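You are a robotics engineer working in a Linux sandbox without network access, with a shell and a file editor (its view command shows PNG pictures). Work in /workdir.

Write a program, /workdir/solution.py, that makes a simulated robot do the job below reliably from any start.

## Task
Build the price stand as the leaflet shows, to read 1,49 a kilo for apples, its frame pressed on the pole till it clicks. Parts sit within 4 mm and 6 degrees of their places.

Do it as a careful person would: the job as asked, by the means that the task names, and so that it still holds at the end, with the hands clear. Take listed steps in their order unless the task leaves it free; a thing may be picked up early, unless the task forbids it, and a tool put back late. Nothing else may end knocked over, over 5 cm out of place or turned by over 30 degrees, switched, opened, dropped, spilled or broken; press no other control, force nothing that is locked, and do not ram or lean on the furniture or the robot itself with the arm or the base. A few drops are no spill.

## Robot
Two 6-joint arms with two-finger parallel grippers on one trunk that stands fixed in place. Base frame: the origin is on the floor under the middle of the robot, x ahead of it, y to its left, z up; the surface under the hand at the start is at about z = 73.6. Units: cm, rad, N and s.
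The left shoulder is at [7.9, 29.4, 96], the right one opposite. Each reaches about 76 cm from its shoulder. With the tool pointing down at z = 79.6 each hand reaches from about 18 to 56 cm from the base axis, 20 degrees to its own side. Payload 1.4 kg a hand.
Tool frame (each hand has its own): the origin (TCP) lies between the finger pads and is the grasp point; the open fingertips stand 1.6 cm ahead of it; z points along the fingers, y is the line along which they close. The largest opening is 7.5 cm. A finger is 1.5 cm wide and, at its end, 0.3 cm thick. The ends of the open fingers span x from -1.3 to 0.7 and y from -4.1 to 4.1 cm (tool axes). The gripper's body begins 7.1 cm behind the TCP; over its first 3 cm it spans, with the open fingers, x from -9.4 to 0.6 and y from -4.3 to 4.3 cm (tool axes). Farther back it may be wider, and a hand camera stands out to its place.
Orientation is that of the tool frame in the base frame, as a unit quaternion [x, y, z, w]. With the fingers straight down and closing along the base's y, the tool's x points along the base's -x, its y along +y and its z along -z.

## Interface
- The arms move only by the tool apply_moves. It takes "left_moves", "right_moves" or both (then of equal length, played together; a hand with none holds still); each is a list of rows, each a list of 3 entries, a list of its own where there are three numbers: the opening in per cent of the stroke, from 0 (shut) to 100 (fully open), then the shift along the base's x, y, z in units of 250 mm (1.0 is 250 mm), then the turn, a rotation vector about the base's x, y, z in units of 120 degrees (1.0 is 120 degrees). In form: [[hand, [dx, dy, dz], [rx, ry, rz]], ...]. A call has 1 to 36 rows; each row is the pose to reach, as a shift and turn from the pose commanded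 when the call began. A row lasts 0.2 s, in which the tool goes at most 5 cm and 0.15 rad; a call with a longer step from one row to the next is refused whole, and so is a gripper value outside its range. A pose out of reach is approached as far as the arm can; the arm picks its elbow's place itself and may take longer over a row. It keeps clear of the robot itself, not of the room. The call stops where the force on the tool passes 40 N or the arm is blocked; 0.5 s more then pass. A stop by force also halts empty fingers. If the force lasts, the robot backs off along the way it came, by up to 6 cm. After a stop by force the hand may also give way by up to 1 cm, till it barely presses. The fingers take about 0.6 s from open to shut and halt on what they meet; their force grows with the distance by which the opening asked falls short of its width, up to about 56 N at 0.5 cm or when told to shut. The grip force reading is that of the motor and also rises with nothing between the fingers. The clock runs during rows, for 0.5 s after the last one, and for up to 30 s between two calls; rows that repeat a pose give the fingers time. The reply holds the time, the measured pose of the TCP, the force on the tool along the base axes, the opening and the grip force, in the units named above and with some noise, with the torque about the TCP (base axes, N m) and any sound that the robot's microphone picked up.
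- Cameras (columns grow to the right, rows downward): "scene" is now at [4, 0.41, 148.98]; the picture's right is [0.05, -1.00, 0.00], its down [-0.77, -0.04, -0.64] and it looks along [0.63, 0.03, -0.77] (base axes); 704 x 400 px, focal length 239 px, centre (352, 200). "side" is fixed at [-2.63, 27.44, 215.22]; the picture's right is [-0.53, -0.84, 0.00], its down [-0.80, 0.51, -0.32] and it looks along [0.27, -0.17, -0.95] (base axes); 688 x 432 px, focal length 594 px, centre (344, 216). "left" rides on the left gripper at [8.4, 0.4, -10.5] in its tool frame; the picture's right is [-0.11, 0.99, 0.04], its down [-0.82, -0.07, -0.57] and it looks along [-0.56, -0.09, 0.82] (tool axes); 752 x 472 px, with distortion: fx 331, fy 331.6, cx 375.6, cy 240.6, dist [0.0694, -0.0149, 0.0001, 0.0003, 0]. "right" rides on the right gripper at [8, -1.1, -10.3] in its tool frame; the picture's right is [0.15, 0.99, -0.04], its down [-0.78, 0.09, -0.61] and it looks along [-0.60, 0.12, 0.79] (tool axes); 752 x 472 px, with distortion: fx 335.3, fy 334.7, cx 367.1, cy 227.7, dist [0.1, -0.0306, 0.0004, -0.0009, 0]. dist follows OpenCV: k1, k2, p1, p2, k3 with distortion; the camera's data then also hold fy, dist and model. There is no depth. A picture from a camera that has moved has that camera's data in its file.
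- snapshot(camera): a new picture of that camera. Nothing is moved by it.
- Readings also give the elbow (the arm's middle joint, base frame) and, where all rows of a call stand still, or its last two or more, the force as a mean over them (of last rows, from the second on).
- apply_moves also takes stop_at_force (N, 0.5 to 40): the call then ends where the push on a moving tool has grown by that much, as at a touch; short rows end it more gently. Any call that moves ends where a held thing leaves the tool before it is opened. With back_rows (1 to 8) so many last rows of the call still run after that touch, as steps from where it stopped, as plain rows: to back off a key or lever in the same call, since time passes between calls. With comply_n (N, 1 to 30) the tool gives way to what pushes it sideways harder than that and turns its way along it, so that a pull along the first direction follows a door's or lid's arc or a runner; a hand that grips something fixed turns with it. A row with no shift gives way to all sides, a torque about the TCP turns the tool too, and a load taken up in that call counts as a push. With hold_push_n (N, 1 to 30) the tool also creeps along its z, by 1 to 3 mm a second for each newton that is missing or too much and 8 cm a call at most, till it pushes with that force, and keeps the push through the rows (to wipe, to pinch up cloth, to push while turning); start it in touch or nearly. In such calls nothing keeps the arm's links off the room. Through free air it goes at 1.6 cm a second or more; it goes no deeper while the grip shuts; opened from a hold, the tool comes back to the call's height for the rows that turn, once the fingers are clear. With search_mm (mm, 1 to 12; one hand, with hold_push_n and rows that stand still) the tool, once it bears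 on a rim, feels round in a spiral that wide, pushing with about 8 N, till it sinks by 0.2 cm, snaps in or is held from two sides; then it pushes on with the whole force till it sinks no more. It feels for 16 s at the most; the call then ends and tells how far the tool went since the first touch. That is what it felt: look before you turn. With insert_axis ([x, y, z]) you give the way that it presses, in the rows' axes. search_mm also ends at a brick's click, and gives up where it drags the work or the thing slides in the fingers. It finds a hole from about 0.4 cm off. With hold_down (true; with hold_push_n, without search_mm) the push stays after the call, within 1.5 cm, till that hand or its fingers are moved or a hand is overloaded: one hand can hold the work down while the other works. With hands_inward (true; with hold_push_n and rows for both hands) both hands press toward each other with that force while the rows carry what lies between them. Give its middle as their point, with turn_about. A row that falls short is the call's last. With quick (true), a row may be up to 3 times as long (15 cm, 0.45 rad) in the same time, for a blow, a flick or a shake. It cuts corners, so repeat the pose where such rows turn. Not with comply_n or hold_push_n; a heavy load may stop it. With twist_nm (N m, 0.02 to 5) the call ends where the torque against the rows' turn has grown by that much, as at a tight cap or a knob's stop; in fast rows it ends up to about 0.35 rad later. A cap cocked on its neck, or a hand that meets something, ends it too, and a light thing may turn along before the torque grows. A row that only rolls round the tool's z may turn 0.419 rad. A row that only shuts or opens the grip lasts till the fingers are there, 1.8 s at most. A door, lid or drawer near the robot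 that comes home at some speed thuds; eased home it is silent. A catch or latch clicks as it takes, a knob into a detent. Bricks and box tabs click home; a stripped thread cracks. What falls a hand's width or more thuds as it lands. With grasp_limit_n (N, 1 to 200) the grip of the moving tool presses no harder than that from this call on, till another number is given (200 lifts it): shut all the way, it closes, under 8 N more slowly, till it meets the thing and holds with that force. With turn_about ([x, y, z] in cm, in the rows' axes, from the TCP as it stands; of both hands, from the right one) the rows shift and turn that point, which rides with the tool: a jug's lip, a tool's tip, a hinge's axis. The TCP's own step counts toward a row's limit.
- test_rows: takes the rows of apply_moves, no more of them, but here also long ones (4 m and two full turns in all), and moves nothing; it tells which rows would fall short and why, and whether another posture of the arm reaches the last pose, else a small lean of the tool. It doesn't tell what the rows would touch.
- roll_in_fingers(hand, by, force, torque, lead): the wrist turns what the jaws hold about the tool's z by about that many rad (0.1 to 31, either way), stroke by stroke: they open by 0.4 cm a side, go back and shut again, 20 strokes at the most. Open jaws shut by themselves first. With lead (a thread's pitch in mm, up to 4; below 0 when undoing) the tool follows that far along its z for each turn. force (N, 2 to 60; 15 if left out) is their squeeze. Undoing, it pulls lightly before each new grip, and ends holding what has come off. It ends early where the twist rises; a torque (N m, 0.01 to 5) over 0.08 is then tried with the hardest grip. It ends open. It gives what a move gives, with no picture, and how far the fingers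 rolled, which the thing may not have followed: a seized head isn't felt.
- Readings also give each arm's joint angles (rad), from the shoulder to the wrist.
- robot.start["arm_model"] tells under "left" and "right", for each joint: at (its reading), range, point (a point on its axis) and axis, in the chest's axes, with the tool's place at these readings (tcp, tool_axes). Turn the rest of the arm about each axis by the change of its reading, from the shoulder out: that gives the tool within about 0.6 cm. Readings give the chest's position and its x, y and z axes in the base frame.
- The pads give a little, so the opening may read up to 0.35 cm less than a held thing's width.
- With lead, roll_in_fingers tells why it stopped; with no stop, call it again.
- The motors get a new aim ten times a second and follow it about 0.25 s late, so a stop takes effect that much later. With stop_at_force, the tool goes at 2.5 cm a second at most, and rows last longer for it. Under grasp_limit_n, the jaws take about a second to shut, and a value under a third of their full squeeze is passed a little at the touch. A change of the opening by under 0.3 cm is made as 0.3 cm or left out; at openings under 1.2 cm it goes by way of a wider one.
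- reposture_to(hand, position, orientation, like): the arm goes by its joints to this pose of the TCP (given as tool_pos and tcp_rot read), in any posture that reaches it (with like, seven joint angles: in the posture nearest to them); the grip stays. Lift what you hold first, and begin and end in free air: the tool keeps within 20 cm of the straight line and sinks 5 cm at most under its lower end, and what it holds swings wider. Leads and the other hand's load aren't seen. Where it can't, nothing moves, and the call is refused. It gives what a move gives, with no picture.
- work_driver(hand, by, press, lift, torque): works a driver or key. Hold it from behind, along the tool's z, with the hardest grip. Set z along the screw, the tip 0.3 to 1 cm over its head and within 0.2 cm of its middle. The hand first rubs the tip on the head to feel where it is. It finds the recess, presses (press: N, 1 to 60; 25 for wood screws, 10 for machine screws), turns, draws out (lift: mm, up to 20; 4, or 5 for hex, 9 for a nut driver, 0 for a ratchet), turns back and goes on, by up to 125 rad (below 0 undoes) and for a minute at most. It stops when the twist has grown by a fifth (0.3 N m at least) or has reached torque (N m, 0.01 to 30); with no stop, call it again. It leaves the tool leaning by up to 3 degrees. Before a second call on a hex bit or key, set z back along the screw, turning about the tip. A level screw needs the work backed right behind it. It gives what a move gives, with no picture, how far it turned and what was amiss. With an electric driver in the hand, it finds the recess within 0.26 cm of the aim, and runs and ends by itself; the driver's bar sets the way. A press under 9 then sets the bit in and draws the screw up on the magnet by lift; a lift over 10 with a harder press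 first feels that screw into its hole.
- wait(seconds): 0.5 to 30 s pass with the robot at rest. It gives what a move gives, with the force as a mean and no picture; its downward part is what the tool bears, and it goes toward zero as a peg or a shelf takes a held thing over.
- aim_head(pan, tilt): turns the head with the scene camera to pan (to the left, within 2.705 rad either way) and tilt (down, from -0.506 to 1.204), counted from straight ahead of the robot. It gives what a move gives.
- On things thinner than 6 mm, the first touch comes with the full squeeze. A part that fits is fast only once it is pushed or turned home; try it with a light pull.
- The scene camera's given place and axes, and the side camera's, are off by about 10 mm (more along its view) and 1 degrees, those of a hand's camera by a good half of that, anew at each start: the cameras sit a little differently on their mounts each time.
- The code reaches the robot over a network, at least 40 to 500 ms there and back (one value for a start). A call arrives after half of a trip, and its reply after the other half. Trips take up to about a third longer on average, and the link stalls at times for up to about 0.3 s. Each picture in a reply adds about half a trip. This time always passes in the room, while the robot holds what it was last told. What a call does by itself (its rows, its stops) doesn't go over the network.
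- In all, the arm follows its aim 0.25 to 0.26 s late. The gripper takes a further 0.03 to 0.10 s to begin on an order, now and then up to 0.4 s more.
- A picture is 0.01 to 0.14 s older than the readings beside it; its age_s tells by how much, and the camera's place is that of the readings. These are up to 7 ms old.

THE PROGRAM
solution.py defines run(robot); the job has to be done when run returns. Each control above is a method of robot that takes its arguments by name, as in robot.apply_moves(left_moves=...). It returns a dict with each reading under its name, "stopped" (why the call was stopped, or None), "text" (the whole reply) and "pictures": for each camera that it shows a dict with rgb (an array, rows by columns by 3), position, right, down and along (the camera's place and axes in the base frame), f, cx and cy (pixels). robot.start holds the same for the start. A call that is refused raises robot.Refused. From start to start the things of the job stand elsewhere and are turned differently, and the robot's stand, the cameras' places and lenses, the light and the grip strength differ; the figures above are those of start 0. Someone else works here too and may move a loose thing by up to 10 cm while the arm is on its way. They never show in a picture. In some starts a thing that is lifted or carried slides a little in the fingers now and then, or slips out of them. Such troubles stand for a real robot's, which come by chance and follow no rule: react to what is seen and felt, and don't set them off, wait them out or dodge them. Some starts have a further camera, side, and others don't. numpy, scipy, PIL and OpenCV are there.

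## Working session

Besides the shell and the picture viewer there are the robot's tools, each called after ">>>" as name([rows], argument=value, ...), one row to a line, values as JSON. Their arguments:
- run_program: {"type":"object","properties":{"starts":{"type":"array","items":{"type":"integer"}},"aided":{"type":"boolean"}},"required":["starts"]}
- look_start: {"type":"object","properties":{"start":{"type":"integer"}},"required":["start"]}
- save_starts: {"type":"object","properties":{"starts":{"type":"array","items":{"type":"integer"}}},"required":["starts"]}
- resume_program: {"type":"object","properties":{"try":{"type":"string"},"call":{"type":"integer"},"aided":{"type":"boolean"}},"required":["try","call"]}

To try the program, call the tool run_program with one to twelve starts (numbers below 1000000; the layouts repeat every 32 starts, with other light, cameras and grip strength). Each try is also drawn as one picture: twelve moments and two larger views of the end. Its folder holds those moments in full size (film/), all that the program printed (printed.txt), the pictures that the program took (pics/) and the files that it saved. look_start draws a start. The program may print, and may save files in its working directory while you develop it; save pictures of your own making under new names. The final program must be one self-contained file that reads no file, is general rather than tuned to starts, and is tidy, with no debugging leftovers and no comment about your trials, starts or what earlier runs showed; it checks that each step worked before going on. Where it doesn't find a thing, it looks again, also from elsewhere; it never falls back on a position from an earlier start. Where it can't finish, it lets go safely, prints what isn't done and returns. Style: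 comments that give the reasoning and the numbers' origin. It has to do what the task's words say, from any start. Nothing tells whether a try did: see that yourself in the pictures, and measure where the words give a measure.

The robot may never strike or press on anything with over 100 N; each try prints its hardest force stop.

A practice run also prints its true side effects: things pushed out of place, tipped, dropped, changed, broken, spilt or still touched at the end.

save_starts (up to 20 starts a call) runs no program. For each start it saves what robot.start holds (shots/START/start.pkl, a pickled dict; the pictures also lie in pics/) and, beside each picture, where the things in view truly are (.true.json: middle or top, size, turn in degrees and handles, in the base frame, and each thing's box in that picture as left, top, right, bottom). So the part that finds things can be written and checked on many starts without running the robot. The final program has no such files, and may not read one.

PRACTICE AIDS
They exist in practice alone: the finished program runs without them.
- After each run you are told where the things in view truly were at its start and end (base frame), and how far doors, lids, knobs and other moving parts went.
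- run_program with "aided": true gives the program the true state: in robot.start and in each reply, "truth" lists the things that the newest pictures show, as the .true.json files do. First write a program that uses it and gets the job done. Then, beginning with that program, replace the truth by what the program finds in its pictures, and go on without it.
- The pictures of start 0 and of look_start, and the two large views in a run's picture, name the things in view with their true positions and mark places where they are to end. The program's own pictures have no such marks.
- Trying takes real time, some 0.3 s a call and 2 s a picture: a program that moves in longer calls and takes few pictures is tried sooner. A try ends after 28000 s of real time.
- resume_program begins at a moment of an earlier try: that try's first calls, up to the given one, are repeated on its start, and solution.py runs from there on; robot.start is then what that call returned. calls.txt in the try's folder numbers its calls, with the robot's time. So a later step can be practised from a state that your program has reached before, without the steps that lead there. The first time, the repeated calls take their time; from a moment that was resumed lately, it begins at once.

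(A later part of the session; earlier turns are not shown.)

```bash
cd /workdir; ls; ls dev; wc -l src/*.py; diff -ru dev/src_080 src | grep -v '^Only' | head -400; cat dev/build.sh; cat dev/final.py
```

```text
__pycache__
dev
pics
runs
shots
solution.py
src
start0
tab.py
tab2.py
AB
an_joint.py
an_probe.py
armshape.py
bad.py
base0.py
base1.py
bias.py
build.sh
bundle.py
cardgap.py
cardho.py
crop.py
ed.py
err.py
err2.py
feas.py
feas2.py
feas3.py
feas4.py
final.py
fing0.py
fing1.py
fing2.py
flip.py
flip2.py
geo.py
geo_board.py
geo_foot.py
geo_frame.py
hand1.py
hand2.py
harness.py
heads.pkl
hullgap.py
ins.sh
kin.py
ks.py
ks2.py
lagfit.py
layouts.pkl
lg.sh
lib.py
lifts.py
mont.py
moved.py
moved2.py
plan.py
polepick.py
poles.py
qual.py
quiet.py
raw.py
reg.py
regc.py
replay.py
resume.txt
rp.py
rs.py
scales.json
showdata.py
slk.py
solution_081.py
spiral.py
src_041
src_042
src_043b
src_051
src_066
src_068
src_072b
src_078
src_080
src_old
stat2.py
stiff.py
sum.sh
sv0.py
sv1.py
sv2.py
sv3.py
sv4.py
sv5.py
sv6.py
sv7.py
synth.py
top.py
tr.sh
truthworld.py
why.py
x_1.py
x_2.py
x_3.py
x_4.py
x_5.py
x_6.py
x_7.py
x_8.py
x_9.py
x_blind.py
x_data.py
x_drop.py
x_fall.py
x_go.py
x_peg.py
x_probe.py
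   131 src/a_geom.py
   330 src/b_arm.py
   379 src/c_vision.py
   266 src/d_world.py
   299 src/e_rig.py
   365 src/f_survey.py
   386 src/g_hands.py
   322 src/h_job.py
  2478 total
diff -ru dev/src_080/b_arm.py src/b_arm.py
--- dev/src_080/b_arm.py	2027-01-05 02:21:59.136719728 +0000
+++ src/b_arm.py	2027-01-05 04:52:05.782583318 +0000
@@ -80,6 +80,7 @@
               [[-2, 0, 0, 7.5], [-6, 0, 7, 5.5], [-6, 0, 13, 5], [-6, 0, 19, 5]],
               [[0, 0, 0, 5.5], [0, 0, WRIST, 5], [-4.3, 0, WRIST, 5.2]]]
 BODY_BALLS = [[-4.4, 0, -13, 4.5]] + [[x, y, -9.6, 3.2] for x in (-1.8, -7) for y in (-2, 2)]
+CAMERA_BALLS = [[8.5, 0, -11.7, 2.7]] + [[x, 0, -12.2, 0.8] for x in (3.7, 0.9, 2.3, 5.1)]      # with its stalk
 FINGER_BALLS = [[0.3, 0.1, 1.35, 0.27], [-0.35, 0.1, 1.35, 0.27], [0.3, 0.15, 0.5, 0.35], [-1.1, 0.1, 0.5, 0.35],
                 [0.3, 0.25, -0.6, 0.4], [-0.9, 0.2, -0.6, 0.4], [-2, 0.2, -0.6, 0.4],
                 [0.3, 0.45, -2, 0.55], [-1.2, 0.4, -2, 0.55], [-2.7, 0.4, -2, 0.55], [-4, 0.5, -2, 0.55],
@@ -176,8 +177,7 @@
 
     def hand(self, tool, width, load=()):
         """The hand's balls at a tool pose, with those of a load in the tool's axes."""
-        lens = apply(self.mount, [0, 0, -0.8])
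-        parts = [placed(tool, [*BODY_BALLS, [*lens, 2.6], [*(lens + [0, 0, -10]) / 2, 1.5], *load])]
+        parts = [placed(tool, [*BODY_BALLS, *CAMERA_BALLS, *load])]
         parts += [placed(tool @ shift(0, s * width / 2, 0), np.array(FINGER_BALLS) * [1, s, 1, 1]) for s in (1, -1)]
         return np.concatenate(parts, axis=-2)
 
diff -ru dev/src_080/e_rig.py src/e_rig.py
--- dev/src_080/e_rig.py	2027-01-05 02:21:59.136900778 +0000
+++ src/e_rig.py	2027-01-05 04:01:16.455067501 +0000
@@ -31,6 +31,7 @@
         self.rng = np.random.default_rng(0)
         self.world = World(1.0, TABLE)
         self.daring = 0     # how much of the spare in the arms' balls is given up
+        self.choice, self.failures = [], []     # the grasp chosen last, and those that ended in a trouble
         self.head, self.head_error = None, np.eye(4)    # its camera as read, and the true one in those axes
         self.brink = vec(19, 0)     # the table's near edge; till it is seen, just before the robot's platform
 
diff -ru dev/src_080/g_hands.py src/g_hands.py
--- dev/src_080/g_hands.py	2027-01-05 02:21:59.136668938 +0000
+++ src/g_hands.py	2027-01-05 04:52:05.783215429 +0000
@@ -38,8 +38,10 @@
             # By its faces over the socket, to mount it; across its height or by
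             # the socket, to lift it off the table.
             add([(0, -0.07, 5.3)], DOWN, range(-20, 21, 10), 2.02, 0)
-            for y, cost in ((1.0, 1), (1.4, 2)):
-                add([(x, y, 4.7) for x in (-7, -5.5, 5.5, 7)], rx(np.pi / 2), range(-50, 51, 10), 5.4, cost, spare=1.7)
+            # Tipped up about a long edge, it is in reach from 4 mm farther for each degree.
+            tips = [turn([rad(angle), 0, 0], world.scale * (7.4 if angle > 0 else 2) * UP) for angle in range(-12, 13, 4)]
+            for y, cost, leans in ((1.0, 1, tips), (1.4, 2, [np.eye(4)])):
+                add([(x, y, 4.7) for x in (-7, -5.5, 5.5, 7)], rx(np.pi / 2), range(-50, 51, 10), 5.4, cost, leans=leans, spare=1.7)
             add([(0, 0.1, 0.9)], behind, range(-60, 61, 10), 2.18, 4, depth=1.1, plumb=True)
             add([(0, 0.45, 0.7), (0, 0.4, 0.2)], behind, range(-54, 55, 3), 2.18, 5, depth=1.1, plumb=True,
                 leans=ry(rad([-12, 0, 12])))
@@ -89,6 +91,8 @@
 WEIGHT = {"foot": 10.5, "frame": 1.6, "card": 1.0}     # N, as the arms feel it; the rest weighs next to nothing
 HANDOVER = 4                # cost of changing hands
 MEETING = (26, -14, 94), (48, 14, 110)      # corners of the space in which that is done
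+# Where the lying frame is pushed, and which way, for the push to go through its centre of mass.
+FRAME_SIDES = [((9.45, 0, 4.3), (-1, 0, 0)), ((-9.45, 0, 4.3), (1, 0, 0)), ((0, 0, 7.4), -UP), ((0, 0, 0), UP)]
 
 
 def cramp(arm, ways, wanted):
@@ -122,6 +126,9 @@
         for other in filter(self.world.wobbly, set(self.world.poses) - {name}):
             gap = self.world.room(np.hstack([arm.hand(way, grasps.opening) for way in ways]), only=[other])
             risk += 3 * np.maximum(2.5 - gap, 0) ** 2
+        # One trouble with a grasp may be chance. After more, unlike grasps are preferred.
+        repeats = sum(norm(apart(M, grasps.tool) / vec([4], [0.7]), axis=0) < 1 for key, M in self.failures if key == (arm, name))
+        risk += 2 * repeats * (repeats - 1)
         return np.where(free, grasps.cost + np.max(strains, axis=0) + risk, np.inf)
 
     def askew(self, name, poses):
@@ -232,6 +239,8 @@
                 plan = self.plan(name, grasps, goals, relays)
                 if plan:
                     return plan[1:]
+            if name == "frame" and not self.holder(name):
+                self.shove(name, grasps, goals)
             raise Trouble(f"no hand can reach the {name}")
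 
         arm = self.holder(name) or self.take(name, grasps, choose)
@@ -253,6 +262,45 @@
         self.park(arm.other)
         return arm
 
+    def plan_shove(self, name, grasps, goals):
+        """The best push that brings the lying frame to where it can be grasped, if
+        there is one: the arm, its tool's first pose in the frame's axes, and the shift."""
+        world, part, options, self.daring = self.world, self.place(name), [(np.inf,)], 0
+        yaw, pitch, lean = grid(rad(range(0, 360, 15)), *[rad(range(-40, 41, 10))] * 2)
+        for (side, inward), distance in itertools.product(FRAME_SIDES, (4, 8, 12)):
+            direction = unit(part[:3, :3] @ inward * [1, 1, 0])
+            steps = pose(p=np.linspace(0, distance + 2, 4)[:, None] * direction)    # 2 cm more, since it may turn
+            swept = placed(steps @ part, world.balls(name))
+            world.move(name, shift(*distance * direction) @ part)
+            free = world.room(swept, [name], world.poses).min() > 0.1 and self.inland(swept).min() > 0
+            plan = free and self.plan(name, grasps, goals, tries=6)
+            # The fingertips come down 1.5 cm before that side, at under half of its height.
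+            tip = apply(part, world.scale * vec(*side)) - 1.5 * direction
+            tools = shift(*tip[:2], world.table + 0.8) @ rz(yaw) @ DOWN @ ry(pitch) @ rx(lean) @ shift(0, 0, -1.6)
+            for arm in self.arms if plan else ():
+                strains = []
+                for step in steps:
+                    world.move(name, step @ part)
+                    strains += [self.strain(arm, shift(0, 0, z) @ step @ tools, 0) for z in (0, 5)]
+                costs = np.max(strains, axis=0) + pitch ** 2 + lean ** 2 + plan[0] + 0.2 * (distance + abs(world.middle(name)[1]))
+                options.append((costs.min(), arm, inv(part) @ tools[costs.argmin()], (distance + 2) * direction))
+        world.move(name, part)
+        return min(options, key=FIRST)[1:]
+
+    def shove(self, name, grasps, goals):
+        """Close behind the card, no grasp gets to the frame. Then shut fingers push
+        it out over the table."""
+        push = self.plan_shove(name, grasps, goals)
+        if push:
+            arm, tool, way = push
+            self.park(arm.other)
+            arm.opening = 0
+            self.reach(arm, shift(0, 0, 5) @ self.place(name) @ tool)
+            self.sees([arm], [name], [name])
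+            stops = [4 * UP, 0 * UP, way + 1.2 * unit(way), way + 5 * UP]
+            arm.trace(list(pose(p=stops) @ self.place(name) @ tool), 0.5)
+            self.world.move(name, shift(*way) @ self.place(name))
+
     def size_up(self, arm):
         """Looks how a part sits in its hand. The hand that holds the card sees
         only an edge of it, so the other one looks at its face."""
@@ -270,6 +318,7 @@
             marks += [n for plate in PLATES for n in self.world.family(plate)]
         for _ in range(4):
             arm, i = choose()
+            self.choice = [((arm, name), grasps.tool[i])]
             grasp, eyes = grasps.lean[i] @ grasps.tool[i], [arm, giver] if giver else [arm]
             arm.opening, far, near = grasps.opening[i], grasp @ grasps.back()[i], grasp @ grasps.back(3.5)[i]
             distance, angle = apart(arm.tool, self.place(name) @ far)
diff -ru dev/src_080/h_job.py src/h_job.py
--- dev/src_080/h_job.py	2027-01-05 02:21:59.136758978 +0000
+++ src/h_job.py	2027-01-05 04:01:16.455800661 +0000
@@ -247,6 +247,7 @@
     def recover(self, name):
         """After a trouble: stands back and sees where things are now. Tells whether
         the part is in its place after all."""
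+        self.choice, self.failures = [], self.failures + self.choice
         self.withdraw()
         arm = self.holder(name)
         if arm and name != "card":      # that one would fall flat, and can't be picked up then
#!/bin/bash
# build.sh [harness]: solution.py = sources (+ a development harness)
cd /workdir; cat src/*.py $@ > solution.py; python3 -m py_compile solution.py && wc -l solution.py
# the clean solution.py: the sources without the development notes
import glob,re,py_compile
s=''.join(open(f).read() for f in sorted(glob.glob('/workdir/src/*.py')))
s=s.replace('    def note(self, *a):\n        pass\n\n','')
s=''.join(l for l in s.splitlines(True) if not re.match(r'\s*self\.(note\(|last, self\.shares)',l))
s=re.sub(r'\n{4,}','\n\n\n',s).rstrip('\n')+'\n'
assert 'note(' not in s and 'self.last' not in s
open('/workdir/solution.py','w').write(s);py_compile.compile('/workdir/solution.py',doraise=True);print(s.count('\n'),'lines')
```

```bash
cd /workdir; dev/build.sh dev/harness.py dev/quiet.py; cat dev/harness.py dev/quiet.py; cat dev/sum.sh dev/tr.sh dev/lg.sh; cat dev/moved2.py
```

```text
2603 solution.py
import json,re,pickle,os,time,glob,traceback
np.set_printoptions(precision=2,suppress=True,linewidth=200)
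exec(open('/workdir/dev/bundle.py').read())
exec(open('/workdir/dev/truthworld.py').read())
class Proxy:
    def __init__(s,r,n=0): s.r=r;s.n=n;s.start=r.start;s.Refused=r.Refused;s.truth={t['name']:t for t in r.start.get('truth',[])};s.verbose=False
    def __getattr__(s,k):
        f=getattr(s.r,k)
        def call(**kw):
            s.n+=1
            try: rep=s.rep=f(**kw)
            except s.Refused as e: print(f'   [{s.n}] {k}: NOTE refused',e);s.n-=1;raise
            for t in rep.get('truth') or []: s.truth[t['name']]=t
            t=rep.get('text','')
            odd=[l for l in t.split('\n') if l and not re.match(r"(left|right)(_\w+|_mean force|_joint angles| joints allow a turn about the tool's z of):|chest |head pan|t:|truth|taken|stops so far",l)]
            if rep.get('stopped') or odd: print(f'   [{s.n}] {k}: NOTE',odd)
            for side in ('left','right'):
                if rep.get(side+'_joint angles',[1]*7)[3]<0.3: print(f'   [{s.n}] {k}: NOTE elbow',side,rep[side+'_joint angles'][3])
            return rep
        return call
def deg(x): return np.r_[x[:3],np.degrees(x[3:])]
_look=Rig.look
def look(self,arms,names,focus=(),**kw):
    before={n:self.place(n) for n in names};e0={a.side:a.tool for a in arms};d=[round(float(a.doubt),2) for a in arms];t=time.time();self.last=None
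    with open('looks.pkl','ab') as fh: pickle.dump((self.robot.n,dumps(self),[a.side for a in arms],names,focus,kw),fh)
    try: r=_look(self,arms,names,focus,**kw)
    finally:
        f=self.last
        if f is not None:
            print(f' look[{self.robot.n}] {"+".join(a.side[0] for a in arms)} doubt{d} {time.time()-t:.1f}s S{self.shares}',' '.join(f'{n.split()[-1]}:'+'/'.join(f'{f.quality(n,v)[0]:.2f}' for v in f.views) for n in names),
              *[f'd{a.side[0]}{deg(twist(inv(e0[a.side])@a.tool))}' for a in arms],*[f'd_{n}{deg(twist(inv(before[n])@self.place(n)))}' for n in focus])
            for v in f.views: cv2.imwrite(f'k{self.robot.n:03d}{v[0]}.jpg',draw(f,v,2,True)[...,::-1],[1,88])
    return r
Rig.look=look
import sys,types
_m=sys.modules['sol']=types.ModuleType('sol')
for _k,_v in list(globals().items()):
    if isinstance(_v,type) and _v.__module__==__name__: _v.__module__='sol';setattr(_m,_k,_v)
def dumps(g):
    r,last,sh=g.robot,getattr(g,'last',None),g.world.shapes;g.robot=g.left.robot=g.right.robot=g.last=g.world.shapes=None
    vs=[a.view for a in g.arms];g.left.view=g.right.view=None
    b=pickle.dumps((r.n,g.__dict__));g.left.view,g.right.view=vs;g.robot=g.left.robot=g.right.robot=r;g.last=last;g.world.shapes=sh
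    return b
def save(g,tag):
    open(f'state_{tag}.pkl','wb').write(dumps(g));print(f'== checkpoint {tag} at call {g.robot.n}')
def load(cls,robot,path):
    n,d=pickle.loads(open(path,'rb').read() if isinstance(path,str) else path);g=cls.__new__(cls);g.__dict__=d
    g.robot=g.left.robot=g.right.robot=Proxy(robot,n);g.world.shapes=World(g.world.scale,0).shapes
    g.left.other,g.right.other=g.right,g.left;g.__dict__.setdefault("failures",[]);g.__dict__.setdefault("choice",[])
    for a in g.arms:
        for k,v in dict(sightings=[],foot=np.eye(4),usual=np.eye(4),offsets=np.zeros(6)).items(): a.__dict__.setdefault(k,v)
    for k,(p,s,seat) in g.world.rests.items():
        for S in (ON_TABLE,ENTERED,SEATED,LYING,STANDING):
            if tuple(s)==S: g.world.rests[k]=(p,S,seat)
    return g
def resume(robot,run,n):
    "state as it was before the look that began after call n"
    fh=open(glob.glob(f'/workdir/runs/{run}*')[0]+'/looks.pkl','rb')
    while True:
        r=pickle.load(fh)
        if r[0]==n: break
    g=load(Job,robot,r[1]);return g,[getattr(g,s) for s in r[2]],r[3],r[4]
_follow=Arm.follow
def follow(self,path,*a):
    q0=self.q.copy();lag=self.lag.copy();r=_follow(self,path,*a)
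    with open('moves.pkl','ab') as fh: pickle.dump((self.robot.n,self.side,q0,np.array(path),self.q.copy(),self.aim.copy(),lag,self.held),fh)
    d=deg(twist(inv(forward(self.side,path[-1]))@forward(self.side,self.q)))
    print(f'   mv[{self.robot.n}] {self.side[0]} {sys._getframe(1).f_code.co_name} {apart(forward(self.side,q0),forward(self.side,path[-1]))[0]:.1f} miss',(forward(self.side,self.q)-forward(self.side,path[-1]))[:3,3],'q',np.round(1000*(self.q-path[-1])).astype(int),'F',self.robot.rep[self.side+'_ft_force'],*(['w%.2f'%self.width] if len(path)==1 else []))
    return r
Arm.follow=follow
def states(run):
    fh=open(glob.glob(f'/workdir/runs/{run}*')[0]+'/looks.pkl','rb');out={}
    while True:
        try: r=pickle.load(fh)
        except EOFError: return out
        out[r[0]]=r
class Nobody:
    Refused=Exception;start={}
def offline(run,n=None):
    S=states(run);g=load(Job,Nobody(),S[max(k for k in S if n is None or k<=n)][1])
    for a in g.arms: a.__dict__.setdefault('load',0)
    return g

def moves(run):
    fh=open(glob.glob(f'/workdir/runs/{run}*')[0]+'/moves.pkl','rb');out=[]
    while True:
        try: out.append(pickle.load(fh))
        except EOFError: return out

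def checkpoint(robot,pattern):
    for path in glob.glob(f'/workdir/runs/{pattern}'):
        g=load(Job,robot,path)
        if all(np.abs(a.motors(robot.start)-a.q).max()<0.012 for a in g.arms):
            print(path)
            for a in g.arms: a.reset(robot.start)
            return g

def note(self,*a):
    if a[0]=="mark": return save(self,a[1].split()[-1])
    if len(a)==4 and np.shape(a[1])==(4,4): print('    cand',a[0],a[1][:3,3],'yaw %.0f up %.2f col %.2f edge %.2f'%(np.degrees(yaw_of(a[1])),a[1][2,2],a[2],a[3]))
    else: print(*[deg(x) if np.shape(x)==(6,) else np.round(x,2) if not isinstance(x,str) else x for x in a])
    if a[0]=='=====': save(self,'before_'+a[1].split()[-1]);print('time %.0f'%(time.time()-T0))
T0=time.time()
Survey.note=note
_seek=Survey.seek
def seek(self,views,v,name,*a):
    t=time.time();r=_seek(self,views,v,name,*a);print(f' seek[{self.robot.n}]',name,v,r,'%.1fs'%(time.time()-t),self.world.rests.get(name,[0])[0])
    if name in('tile 6',) or len(views)==1 and (v!='scene' or 'tile one' in self.world.poses):
        f=self.scene([n for n in self.world.poses if not self.holder(n)],views);f.match(2)
        for k in views: cv2.imwrite(f'k{self.robot.n:03d}s{k[0]}.jpg',draw(f,k,2,True)[...,::-1],[1,88])
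    return r
Survey.seek=seek
_figure=Survey.figure
def figure(self,views,v,name):
    r=_figure(self,views,v,name);print(' figure',name,v,r);return r
Survey.figure=figure
def run(robot):
    g=Job(Proxy(robot));g.build();save(g,'end');print('time %.0f'%(time.time()-T0),'calls',g.robot.n)
_run=run
def run(robot):
    out=sys.stdout
    with open('log.txt','w',buffering=1) as sys.stdout:
        try: _run(robot)
        except BaseException: traceback.print_exc(file=sys.stdout);print('CRASH',traceback.format_exc()[-300:],file=out)
    sys.stdout=out
#!/bin/bash
cd /workdir; date
for d in runs/$1*; do echo -n "${d#runs/}: "; grep -E "^(=====|height|try|station|Trouble|\w+Error|Not done)|NOTE|calls" $d/log.txt | sed -E 's/^try 2 \[.* -[12]\.[0-9]* *\]$//; s/^height -?0(\.[01][0-9]*)?$//; s/^try 12$//; s/.*NOTE \[.heard: snap.\]//; s/apply_moves: NOTE.*left the tool.*/SLIP/; s/Trouble.*left the tool.*//; s/hand out of reach, approached as far as the arm can: row [0-9]*//; s/apply_moves: NOTE//; s/===== (tile )?(..).*/|\2/; s/Trouble with the [a-z ]*:/!/; s/ +/ /g' | grep -v '^$' | grep -v "\['stops so far: [0-9]*'\]" | cut -c1-130 | tr '\n' ' '; echo; done
#!/bin/bash
# tr.sh run : each trouble with the last call number before it
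for d in /workdir/runs/$1*; do echo "${d##*/}"; awk '{if(match($0,/(look|mv|seek| )\[[0-9]+\]/)){s=substr($0,RSTART,RLENGTH);gsub(/[^0-9]/,"",s);n=s+0} if($0~/^Trouble/){sub(/Trouble with the /,""); print "  ",n,substr($0,1,70)}}' $d/log.txt; done
#!/bin/bash
# lg.sh run from to : compact log between calls
awk -v a=$2 -v b=$3 '{if(match($0,/(look|mv|seek| )\[[0-9]+\]/)){s=substr($0,RSTART,RLENGTH);gsub(/[^0-9]/,"",s);n=s+0} if(n>=a&&n<=b)print}' /workdir/runs/$1*/log.txt | grep -v "^time\|checkpoint\|${NOC:- cand }" | sed -E 's/ q \[[^]]*\]//; s/([0-9]\.[0-9])[0-9]([] ])/\1\2/g; s/ +/ /g; s/\[ /[/g; s/ \]/]/g; s/ doubt\[[^]]*\] [0-9.]+s//' | cut -c1-${4:-230}
import sys
exec(open('/workdir/dev/moved.py').read())
for k in eval(sys.argv[1]):
  g=ready(k);w=g.world;F=w.poses['frame'];print('layout',k,w.middle('frame').round(),flush=True)
  for dx in eval(sys.argv[2]):
    out=[]
    for dy in (-9,-6,-3,0,3,6,9):
        M=shift(dx,dy,0)@F
        if np.hypot(dx,dy)>10.5 or w.room(w.balls('frame',M),only=[n for n in w.poses if n not in('frame','leaflet')])<.3 or 'leaflet' in w.poses and w.room(w.balls('frame',M),only=['leaflet'])<-.19: continue
        w.settle('frame',M);out.append(f'{dy}: '+choose(g))
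    print(dx,' | '.join(out),flush=True)
```

```bash
cd /workdir; cat src/g_hands.py
```

```text
# ------------------------------------------------------------------ grasping

@functools.cache
class Grasps:
    """All the ways to hold a kind of part, as arrays: the tool's pose in the
    part's axes, a lean that the part is given first, the width between the pads,
    the opening to come with, the side to come from in the tool's axes, whether the
    fingertips go down to the ground, and a cost."""

    def __init__(self, world, kind):
        # The wide card can turn between the pads. So it is held near its middle and
        # with the middle of the pads, which is 0.5 cm beside the TCP.
        rows, card = [], kind == "card"

        def add(points, axes, pitches, width, cost, depth=0.0, leans=(np.eye(4),), spare=2.6, plumb=False, low=False):
            for point, roll, pitch in itertools.product(points, (0, np.pi), rad(pitches)):
                tool = world.at(*point) @ axes @ rz(roll) @ ry(pitch) @ shift(0.5 * card, 0, -depth)
                for lean in leans:
                    opening = min(width * world.scale + spare + 2 * norm(apply(lean, point) - point), STROKE)
                    rows.append((tool, lean, width * world.scale, opening, apply(ry(-pitch * plumb), -UP), low,
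                                 cost + pitch ** 2 + 0.1 * abs(point[0]) * card))

        across, behind, before = rz(np.pi / 2) @ DOWN, rx(np.pi / 2) @ rz(np.pi / 2), rx(-np.pi / 2) @ rz(np.pi / 2)
        if kind == "foot":
            for axes in (DOWN, across):
                add([(0, 0, 2.3)], axes, range(-50, 51, 10), 2.594, 0, depth=0.6)
        if kind == "pole":
            for axes in (DOWN, across):
                add([(0, 0, 5.8)], axes, range(-90, 91, 15), 1.4, 0, leans=rz(rad(range(-12, 13, 6))))
                # If it stands free close to the card, with the hand tilted away from that.
                add([(0, 0, 6)], axes, range(-60, 61, 10), 1.4, 1.5, depth=0.7, spare=1.5,
                    leans=[turn(tilt * axes[:3, 0] + yaw * UP, 6 * UP) for tilt, yaw in zip(*grid(*[rad([-14, 0, 14])] * 2))])
            for axes in QUARTERS @ behind:      # with the very tips, if it lies
                add([(0, 0, 1.5), (0, 0, 4.5), (0, 0, 6)], axes, range(-45, 46, 15), 1.4, 5, depth=1, spare=1.8, low=True)
        if kind == "frame":
            # By its faces over the socket, to mount it; across its height or by
            # the socket, to lift it off the table.
            add([(0, -0.07, 5.3)], DOWN, range(-20, 21, 10), 2.02, 0)
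            # Tipped up about a long edge, it is in reach from 4 mm farther for each degree.
            tips = [turn([rad(angle), 0, 0], world.scale * (7.4 if angle > 0 else 2) * UP) for angle in range(-12, 13, 4)]
            for y, cost, leans in ((1.0, 1, tips), (1.4, 2, [np.eye(4)])):
                add([(x, y, 4.7) for x in (-7, -5.5, 5.5, 7)], rx(np.pi / 2), range(-50, 51, 10), 5.4, cost, leans=leans, spare=1.7)
            add([(0, 0.1, 0.9)], behind, range(-60, 61, 10), 2.18, 4, depth=1.1, plumb=True)
            add([(0, 0.45, 0.7), (0, 0.4, 0.2)], behind, range(-54, 55, 3), 2.18, 5, depth=1.1, plumb=True,
                leans=ry(rad([-12, 0, 12])))
            add([(0, -0.2, 0.8)], before, range(-60, 61, 10), 2.18, 4, depth=1.1, plumb=True)
        if kind == "tile":
            add([(0, 0, 5.0)], DOWN, range(-40, 41, 10), 0.4, 0, depth=0.6, leans=rx(rad([-6, 0, 6])))
            add([(0, 0, 5.0)], across, range(-50, 51, 10), 4.0, 4, depth=0.8, spare=1.8)
            # Lower down, which leaves its top to the other hand.
            add([(0, 0, 3.2)], across, (-90, -75, -60, -45, 45, 60, 75, 90), 4.0, 5, depth=0.7, spare=1.8)
            # If it has fallen: by its faces from the side, or flat by its edges.
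            add([(0, 0, 1.5)], DOWN, (-110, -90, -70, 70, 90, 110), 0.4, 4, depth=1.5)
            for axes in (behind, before):
                add([(0, 0, 1.5), (0, 0, 2.7)], axes, range(-30, 31, 10), 4.0, 6, depth=1.5, spare=1.4, low=True)
                add([(x, 0, 2.9) for x in (-1.2, 0, 1.2)], axes @ rz(np.pi / 2), range(-30, 31, 10), 5.8, 7,
                    depth=1.5, spare=1.4, low=True)
        if card:
            # By its top or a side; and by its bottom, on its way from one hand to the other and back.
            tilts = rx(rad(range(-8, 9, 4)))
            add([(x, 0, 10.5) for x in (-7.5, -4, 0, 4, 7.5)], DOWN, range(-90, 91, 15), 0.4, 0, leans=tilts)
            add([(-7.5, 0, 8), (7.5, 0, 8)], DOWN, (-90, -75, -60, 60, 75, 90), 0.4, 1, leans=tilts)
            add([(x, 0, 1.5) for x in (-6, 0, 6)], np.eye(4), range(-60, 61, 30), 0.4, 1)
            # If it stands square to an outstretched arm, it is turned a little together with its board.
            tilts, yaws = grid(rad([-6, 0, 6]), rad([-15, -8, 8, 15]))
            add([(0, 0, 10.5)], DOWN, (-60, -45, 45, 60), 0.4, 0.5, leans=rz(yaws) @ rx(tilts), spare=4.5)
        self.tool, self.lean, self.width, self.opening, self.away, self.low, self.cost = map(np.array, zip(*rows))
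        self.cost = self.cost + 20 * apart(self.lean, np.eye(4))[1]
        self.lift = LIFT[kind] + 2.5 * self.low
        self.play = 1.3 * card      # two hands on the card see it edge-on, and so not how far apart they are

    def back(self, distance=6):
        """The shifts to where the tool waits; at 6 cm its fingertips are 3 cm or
        more from the part."""
        return pose(p=distance * self.away)

    def lifts(self, part):
        """The ways up for a part at that pose: along itself, if it stands in a holder."""
        return self.lift[:, None] * (UP if lying(part) else (part @ self.lean)[:, :3, 2])


# How far a part is lifted to get clear, and how far above its seat it may be let go.
LIFT = {"foot": 4, "pole": 3.5, "frame": 3, "tile": 4, "card": 5.5}
DROP = {"foot": 0, "pole": 0, "frame": 0, "tile": 2, "card": 0}
HOVER = shift(0, 0, 2.5)    # a part before its way in: more than the readings may be off
BACK = shift(0, 0, -5)      # the tool after it has let go
# How well the open hand has to sit: along the pads it matters little.
SNUG = vec(0.3, 0.1, 0.2, 0.02, 0.04, 0.02)
WEIGHT = {"foot": 10.5, "frame": 1.6, "card": 1.0}     # N, as the arms feel it; the rest weighs next to nothing
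HANDOVER = 4                # cost of changing hands
MEETING = (26, -14, 94), (48, 14, 110)      # corners of the space in which that is done
# Where the lying frame is pushed, and which way, for the push to go through its centre of mass.
FRAME_SIDES = [((9.45, 0, 4.3), (-1, 0, 0)), ((-9.45, 0, 4.3), (1, 0, 0)), ((0, 0, 7.4), -UP), ((0, 0, 0), UP)]


def cramp(arm, ways, wanted):
    """The cost of too little slack for overshoots and for the readings' errors."""
    return 3 * np.clip(wanted - np.min([arm.joints(way)[1] for way in ways], axis=0), 0, 2) ** 2


def burden(arm, name, part):
    """The cost of a part's leverage on the shoulder, which gives out at about 7 N m."""
    return 0.07 * max(WEIGHT.get(name, 0) * norm((part[:3, 3] - SHOULDER[arm.side])[:2]) - 600, 0)


class Hands(Survey):
    """Picking parts up and passing them from hand to hand."""

    def pick_costs(self, arm, name, grasps):
        """The cost of taking a part with each grasp. Open or shut, the fingers may
        meet nothing else, save that the tips of a low grasp touch the ground."""
        part, giver = self.place(name), self.holder(name)
        tools, allowance = part @ grasps.lean @ grasps.tool, 0.8 * grasps.low * (not giver)
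        ways = [tools, tools @ grasps.back(3), tools @ grasps.back()] + [pose(p=grasps.lifts(part)) @ tools] * (not giver)
        strains = [self.strain(arm, shift(0, 0, allowance) @ way, grasps.opening, alone=not giver) for way in ways]
        fingers = np.hstack([arm.hand(tools, width)[:, 7:] for width in (grasps.opening, grasps.width)])
        fingers[..., 2] = np.maximum(fingers[..., 2].T, fingers[..., 2].min(1) + allowance).T
        free = self.world.room(fingers, without=[name]) > 0
        if giver:
            free &= self.leeway(giver, inv(giver.in_hand), giver.width, grasps) > 0.2
        elif not lying(part):
            free &= ~grasps.low
        risk = 60 * self.askew(name, part @ grasps.lean) + cramp(arm, ways[::3], 1.1) + burden(arm, name, part)
        for other in filter(self.world.wobbly, set(self.world.poses) - {name}):
            gap = self.world.room(np.hstack([arm.hand(way, grasps.opening) for way in ways]), only=[other])
            risk += 3 * np.maximum(2.5 - gap, 0) ** 2
        # One trouble with a grasp may be chance. After more, unlike grasps are preferred.
        repeats = sum(norm(apart(M, grasps.tool) / vec([4], [0.7]), axis=0) < 1 for key, M in self.failures if key == (arm, name))
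        risk += 2 * repeats * (repeats - 1)
        return np.where(free, grasps.cost + np.max(strains, axis=0) + risk, np.inf)

    def askew(self, name, poses):
        """How far these poses of a part are from safe ones. Held askew in its holder,
        it would wedge and take the plate up with it: a flat part at a tilt of about 7
        degrees, the pole at a turn of 11."""
        world = self.world
        if lying(world.poses[name]) or world.wobbly(name) or self.holder(name):
            return 0
        if name == "pole":
            return np.maximum(np.min([apart(M, poses)[1] for M in world.poses["board"] @ QUARTERS], axis=0) - rad(5), 0)
        return np.maximum(np.arcsin(norm(poses[:, :2, 2], axis=1)) - rad(6.5), 0)

    def put_costs(self, arm, name, tools, widths, goals):
        """The cost of putting a part down with each grasp, for each goal. A tile is
        only firm enough for that when held from its top."""
        before, costs = self.place(name), []
        saved, arm.held, arm.other.held = (arm.held, arm.other.held), None, None
        for goal in goals:
            self.world.move(name, goal @ self.world.at(0, 0, DROP[kind_of(name)]))
            low, high = self.world.poses[name] @ tools, goal @ HOVER @ JOINTS[name].poses(self.world.scale)[0] @ tools
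            costs.append(np.max([self.strain(arm, way, widths + 1.4) for way in (high, low, low @ BACK)], axis=0))
            costs[-1] += cramp(arm, (high, low), 1.5) + burden(arm, name, goal)
            if name == "frame":
                # The push that clicks aims 5 cm lower and 3 cm nearer, and the robot refuses an aim in its own body.
                costs[-1] -= 3 * np.minimum(self.world.room(arm.hand(shift(-3, 0, -5) @ low, widths), self.world.poses), 0)
        arm.held, arm.other.held = saved
        self.world.move(name, before)
        return np.where((kind_of(name) == "tile") & (tools[:, 2, 2] > -0.57), np.inf, costs)

    def leeway(self, giver, grasp, width, grasps):
        """The gap between a hand that holds a part and the other one, for each of
        the latter's grasps: as that comes, as both hold, and as the first lets go."""
        j, gaps = np.flatnonzero(grasps.lean.trace(0, 1, 2) == 4), []       # a held part can't be given a lean
        for ours, theirs in ((width, grasps.opening), (width, grasps.width), (min(width + 2.5, STROKE), grasps.width)):
            a, b = giver.hand(grasp, ours), giver.other.hand(grasps.tool[j], theirs[j])
            gaps += [gap_between(a, b) - grasps.play, gap_between(a[:7], b[:, :7]) - 3.5]
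        return np.bincount(j, np.min(gaps, axis=0), len(grasps.tool))

    def onward_costs(self, name, grasps, goals, relays=0):
        """For each arm and grasp, the cost of getting the part to a goal, if it may
        change hands so many more times."""
        costs = {arm: self.put_costs(arm, name, grasps.tool, grasps.width, goals).min(0) for arm in self.arms}
        for _ in range(relays):
            for taker, theirs in [(arm, costs[arm] + grasps.cost + 2 * HANDOVER) for arm in self.arms]:
                for j in np.argsort(theirs)[:40]:
                    apart_enough = self.leeway(taker, grasps.tool[j], grasps.width[j], grasps) > 0.7
                    costs[taker.other] = np.minimum(costs[taker.other], np.where(apart_enough, theirs[j], np.inf))
        return costs

    def meeting(self, giver, name, grasp, width, grasps, costs):
        """Joint angles at which the giver can hold a part out, in the air between
        the arms, so that the other hand gets it by a grasp of low cost. Poses are
        drawn at random, and then ever more closely round the best ones."""
        taker, load, gap = giver.other, self.world.balls(name, inv(grasp)), self.leeway(giver, grasp, width, grasps)
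        costs = np.where(gap > 0.5, costs + grasps.cost, np.inf)
        if np.isinf(costs.min()):
            return None
        j = self.rng.choice(np.flatnonzero(costs < costs.min() + 5), 3000)
        turns, spots = Rotation.from_quat(self.rng.normal(size=(3000, 4))), self.rng.uniform(*MEETING, (3000, 3))
        for spread in (0.3, 0.2, 0.1, 0):
            parts = pose(turns.as_matrix(), spots)
            takes = parts @ grasps.tool[j]
            (q, _, theirs, waiting), slacks = zip(giver.joints(parts @ grasp), giver.joints(parts @ grasp @ BACK),
                                                  taker.joints(takes), taker.joints(takes @ grasps.back()[j]))
            a, b = giver.balls(q, 6, load[::4]), taker.balls(theirs, STROKE)[:, :16]
            ease = np.min([np.min(slacks, axis=0) - 2, 3 * gap[j], 3 * arm_gap(a[:, :16], b) - 1], axis=0)
            best = np.argsort(-ease)[:200]
            rooms = [self.room(arm, angles[best], STROKE, [name], True) for arm, angles in ((giver, q), (taker, theirs), (taker, waiting))]
            rooms += [self.world.room(a[best], [name]) - 1, arm_gap(a[best], taker.balls(waiting[best], STROKE)[:, :16]) + 1]
            ease = np.minimum(ease[best], 3 * np.min(rooms, axis=0) - 4.5)
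            best = best[np.argsort(costs[j[best]] + 8 / np.maximum(ease, 0.1) - 99 * np.minimum(ease, 0))[:30]]
            j, noise = np.repeat(j[best], 20), self.rng.normal(0, spread, (2, 600, 3))
            turns = Rotation.from_rotvec(noise[0]) * turns[np.repeat(best, 20)]
            spots = np.clip(spots[np.repeat(best, 20)] + 15 * noise[1], *MEETING)
        return q[best[0]] if ease.max() > 0 else None

    def plan(self, name, grasps, goals, relays=0, tries=80):
        """The best way to take a part as (cost, arm, number of the grasp), or None."""
        puts = self.onward_costs(name, grasps, goals)
        onward = self.onward_costs(name, grasps, goals, relays) if relays else puts
        giver, options, passes = self.holder(name), [], []
        for arm in self.arms:
            if arm is not giver:
                picks, theirs = self.pick_costs(arm, name, grasps), onward[arm.other]
                picks += 0.2 * norm(arm.joints(self.place(name) @ grasps.tool @ grasps.back())[0] - arm.q, axis=1)
                options += [(cost, arm, i, None) for i, cost in enumerate(picks + (onward if giver else puts)[arm])]
                if not giver:
                    passes += [(cost, arm, i, theirs) for i, cost in enumerate(picks + HANDOVER + theirs.min())]
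        direct = min(options, key=FIRST)
        for cost, arm, i, theirs in sorted(passes, key=FIRST)[:120]:
            if cost < direct[0]:    # but this hand may be in the way of the other one's best grasp
                free = self.leeway(arm, grasps.tool[i], grasps.width[i], grasps) > 0.5
                options.append((cost + np.min(theirs[free], initial=np.inf) - theirs.min(), arm, i, theirs))
        for cost, arm, i, theirs in sorted(options, key=FIRST)[:tries] + [direct]:
            if np.isinf(cost):
                break
            if theirs is None or self.meeting(arm, name, grasps.tool[i], grasps.width[i], grasps, theirs) is not None:
                return cost, arm, i
        return None

    def fetch(self, name, goals):
        """Gets a part into a hand that can put it at one of the goals."""
        grasps = Grasps(self.world, kind_of(name))

        def choose():
            for relays, self.daring in itertools.product(range(3), (0, 0.5, 1)):
                plan = self.plan(name, grasps, goals, relays)
                if plan:
                    return plan[1:]
            if name == "frame" and not self.holder(name):
                self.shove(name, grasps, goals)
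            raise Trouble(f"no hand can reach the {name}")

        arm = self.holder(name) or self.take(name, grasps, choose)
        for passes in range(3):
            holds = np.array([inv(arm.in_hand)] + [arm.grasp] * bool(passes))
            if np.isfinite(self.put_costs(arm, name, holds, vec(arm.width), goals).min()):
                break
            for relays in range(3):
                theirs = self.onward_costs(name, grasps, goals, relays)[arm.other]
                q = self.meeting(arm, name, inv(arm.in_hand), arm.width, grasps, theirs)
                if q is not None:
                    break
            else:
                raise Trouble(f"the {name} can't change hands")
            self.park(arm.other)
            self.go(arm, q)
            self.size_up(arm)
            arm = self.take(name, grasps, choose)
        self.park(arm.other)
        return arm

    def plan_shove(self, name, grasps, goals):
        """The best push that brings the lying frame to where it can be grasped, if
        there is one: the arm, its tool's first pose in the frame's axes, and the shift."""
        world, part, options, self.daring = self.world, self.place(name), [(np.inf,)], 0
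        yaw, pitch, lean = grid(rad(range(0, 360, 15)), *[rad(range(-40, 41, 10))] * 2)
        for (side, inward), distance in itertools.product(FRAME_SIDES, (4, 8, 12)):
            direction = unit(part[:3, :3] @ inward * [1, 1, 0])
            steps = pose(p=np.linspace(0, distance + 2, 4)[:, None] * direction)    # 2 cm more, since it may turn
            swept = placed(steps @ part, world.balls(name))
            world.move(name, shift(*distance * direction) @ part)
            free = world.room(swept, [name], world.poses).min() > 0.1 and self.inland(swept).min() > 0
            plan = free and self.plan(name, grasps, goals, tries=6)
            # The fingertips come down 1.5 cm before that side, at under half of its height.
            tip = apply(part, world.scale * vec(*side)) - 1.5 * direction
            tools = shift(*tip[:2], world.table + 0.8) @ rz(yaw) @ DOWN @ ry(pitch) @ rx(lean) @ shift(0, 0, -1.6)
            for arm in self.arms if plan else ():
                strains = []
                for step in steps:
                    world.move(name, step @ part)
                    strains += [self.strain(arm, shift(0, 0, z) @ step @ tools, 0) for z in (0, 5)]
                costs = np.max(strains, axis=0) + pitch ** 2 + lean ** 2 + plan[0] + 0.2 * (distance + abs(world.middle(name)[1]))
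                options.append((costs.min(), arm, inv(part) @ tools[costs.argmin()], (distance + 2) * direction))
        world.move(name, part)
        return min(options, key=FIRST)[1:]

    def shove(self, name, grasps, goals):
        """Close behind the card, no grasp gets to the frame. Then shut fingers push
        it out over the table."""
        push = self.plan_shove(name, grasps, goals)
        if push:
            arm, tool, way = push
            self.park(arm.other)
            arm.opening = 0
            self.reach(arm, shift(0, 0, 5) @ self.place(name) @ tool)
            self.sees([arm], [name], [name])
            stops = [4 * UP, 0 * UP, way + 1.2 * unit(way), way + 5 * UP]
            arm.trace(list(pose(p=stops) @ self.place(name) @ tool), 0.5)
            self.world.move(name, shift(*way) @ self.place(name))

    def size_up(self, arm):
        """Looks how a part sits in its hand. The hand that holds the card sees
        only an edge of it, so the other one looks at its face."""
        name, part = arm.held, self.place(arm.held)
        if name != "card":
            self.look([arm], [name], [name])
        elif self.face(arm.other, self.world.balls(name, part)[::4, :3], lambda u: min(abs(u @ part[:3, 1]), 0.8), (24, 30, 36), [name]):
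            self.look([arm, arm.other], [name], [name])

    def take(self, name, grasps, choose):
        """Grasps a part by sight and gets it clear of what held it. The grasp is
        chosen anew after the first look, which shows what the arm can truly reach."""
        marks, giver = self.world.company(name), self.holder(name)
        if marks == [name] and not giver and name not in WEIGHT:    # too small to show alone where the camera is
            marks += [n for plate in PLATES for n in self.world.family(plate)]
        for _ in range(4):
            arm, i = choose()
            self.choice = [((arm, name), grasps.tool[i])]
            grasp, eyes = grasps.lean[i] @ grasps.tool[i], [arm, giver] if giver else [arm]
            arm.opening, far, near = grasps.opening[i], grasp @ grasps.back()[i], grasp @ grasps.back(3.5)[i]
            distance, angle = apart(arm.tool, self.place(name) @ far)
            if distance < 3 and angle < 0.25 and arm.doubt < 0.25:
                break
            if not giver:
                self.park(arm.other)
            self.reach(arm, self.place(name) @ far)
            self.look(eyes, marks, [name])
        arm.line(self.place(name) @ far, self.place(name) @ near)
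        self.look(eyes, marks, [name])
        arm.settle(self.place(name) @ near, 2 * SNUG)
        low = grasps.low[i] and not giver       # then the hand is aimed from 1 cm over the ground
        arm.line(shift(0, 0, low) @ self.place(name) @ grasp, step=0.7)
        self.look(eyes, marks, [name])
        arm.settle(shift(0, 0, low) @ self.place(name) @ grasp, SNUG)
        part, way_up = self.place(name) @ grasps.lean[i], grasps.lifts(self.place(name))[i]
        if low:
            arm.trace([self.place(name) @ grasp], 0.3)
            arm.press(3)
        arm.grip(0)
        if not max(grasps.width[i] - 0.55, 0.03) < arm.width < grasps.width[i] + 0.35:
            arm.grip(grasps.opening[i])
            raise Trouble(f"the fingers didn't close on the {name} as they should")
        if name == "card" and "board" in marks:
            self.world.move("board", self.world.level(part @ inv(self.place(name)) @ self.place("board")))
        arm.held, arm.grasp, arm.in_hand = name, grasps.tool[i], inv(arm.tool) @ part
        arm.in_hand, arm.heard, arm.firm, arm.setbacks = arm.squared(), "", arm.width, 0
        self.world.rests[name], arm.load = (arm.side, GRIPPED, None), WEIGHT.get(name, 0) * self.world.scale ** 3
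        if giver:
            self.release(giver, 2.5)
            self.sees([arm], [name], [name])
        else:
            self.lift(arm, marks, way_up)
        return arm

    def lift(self, arm, marks, way):
        """Lifts a grasped part. If it doesn't come up alone, it is set down again.
        A plate's weight holds the soft arm back by 1.3 to 2 cm, its own friction
        seldom by over 0.8."""
        name, before, ground = arm.held, arm.tool, self.lowest(arm.held)
        others = [n for n in marks if n != name]
        arm.trace([shift(*way) @ before], 0.6)
        short = way[2] - (arm.tool - before)[2, 3]
        share = self.sees([arm], [name] + others, [name]) or len(others) and self.sees([arm], others)
        if short > 1.5 or share < (SURE if short > 0.8 else FOUND):
            arm.trace([before], 0.6)
            self.world.settle(name, self.place(name))
            self.release(arm, 2)
            raise Trouble(f"the {name} didn't come up as it should")
        slid = ground + way[2] - self.lowest(name)
        if slid > 0.7:
            arm.line(shift(*min(slid, 3) * unit(way)) @ arm.tool, step=0.6)
        if kind_of(name) == "tile" and lying(self.place(name)):     # only now is its top plain to see
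            self.figure({arm.side: arm.view}, arm.side, name)
            change = inv(arm.tool @ arm.in_hand) @ self.world.poses[name]
            arm.in_hand, arm.grasp = arm.in_hand @ change, inv(change) @ arm.grasp

    def release(self, arm, by):
        """Opens the fingers by so much and draws the hand back."""
        arm.load = 0
        arm.grip(0)     # takes the strain off the joints first, or the hand would jump
        arm.held = None
        arm.grip(arm.width + by)
        arm.line(arm.tool @ BACK, step=0.8)
```

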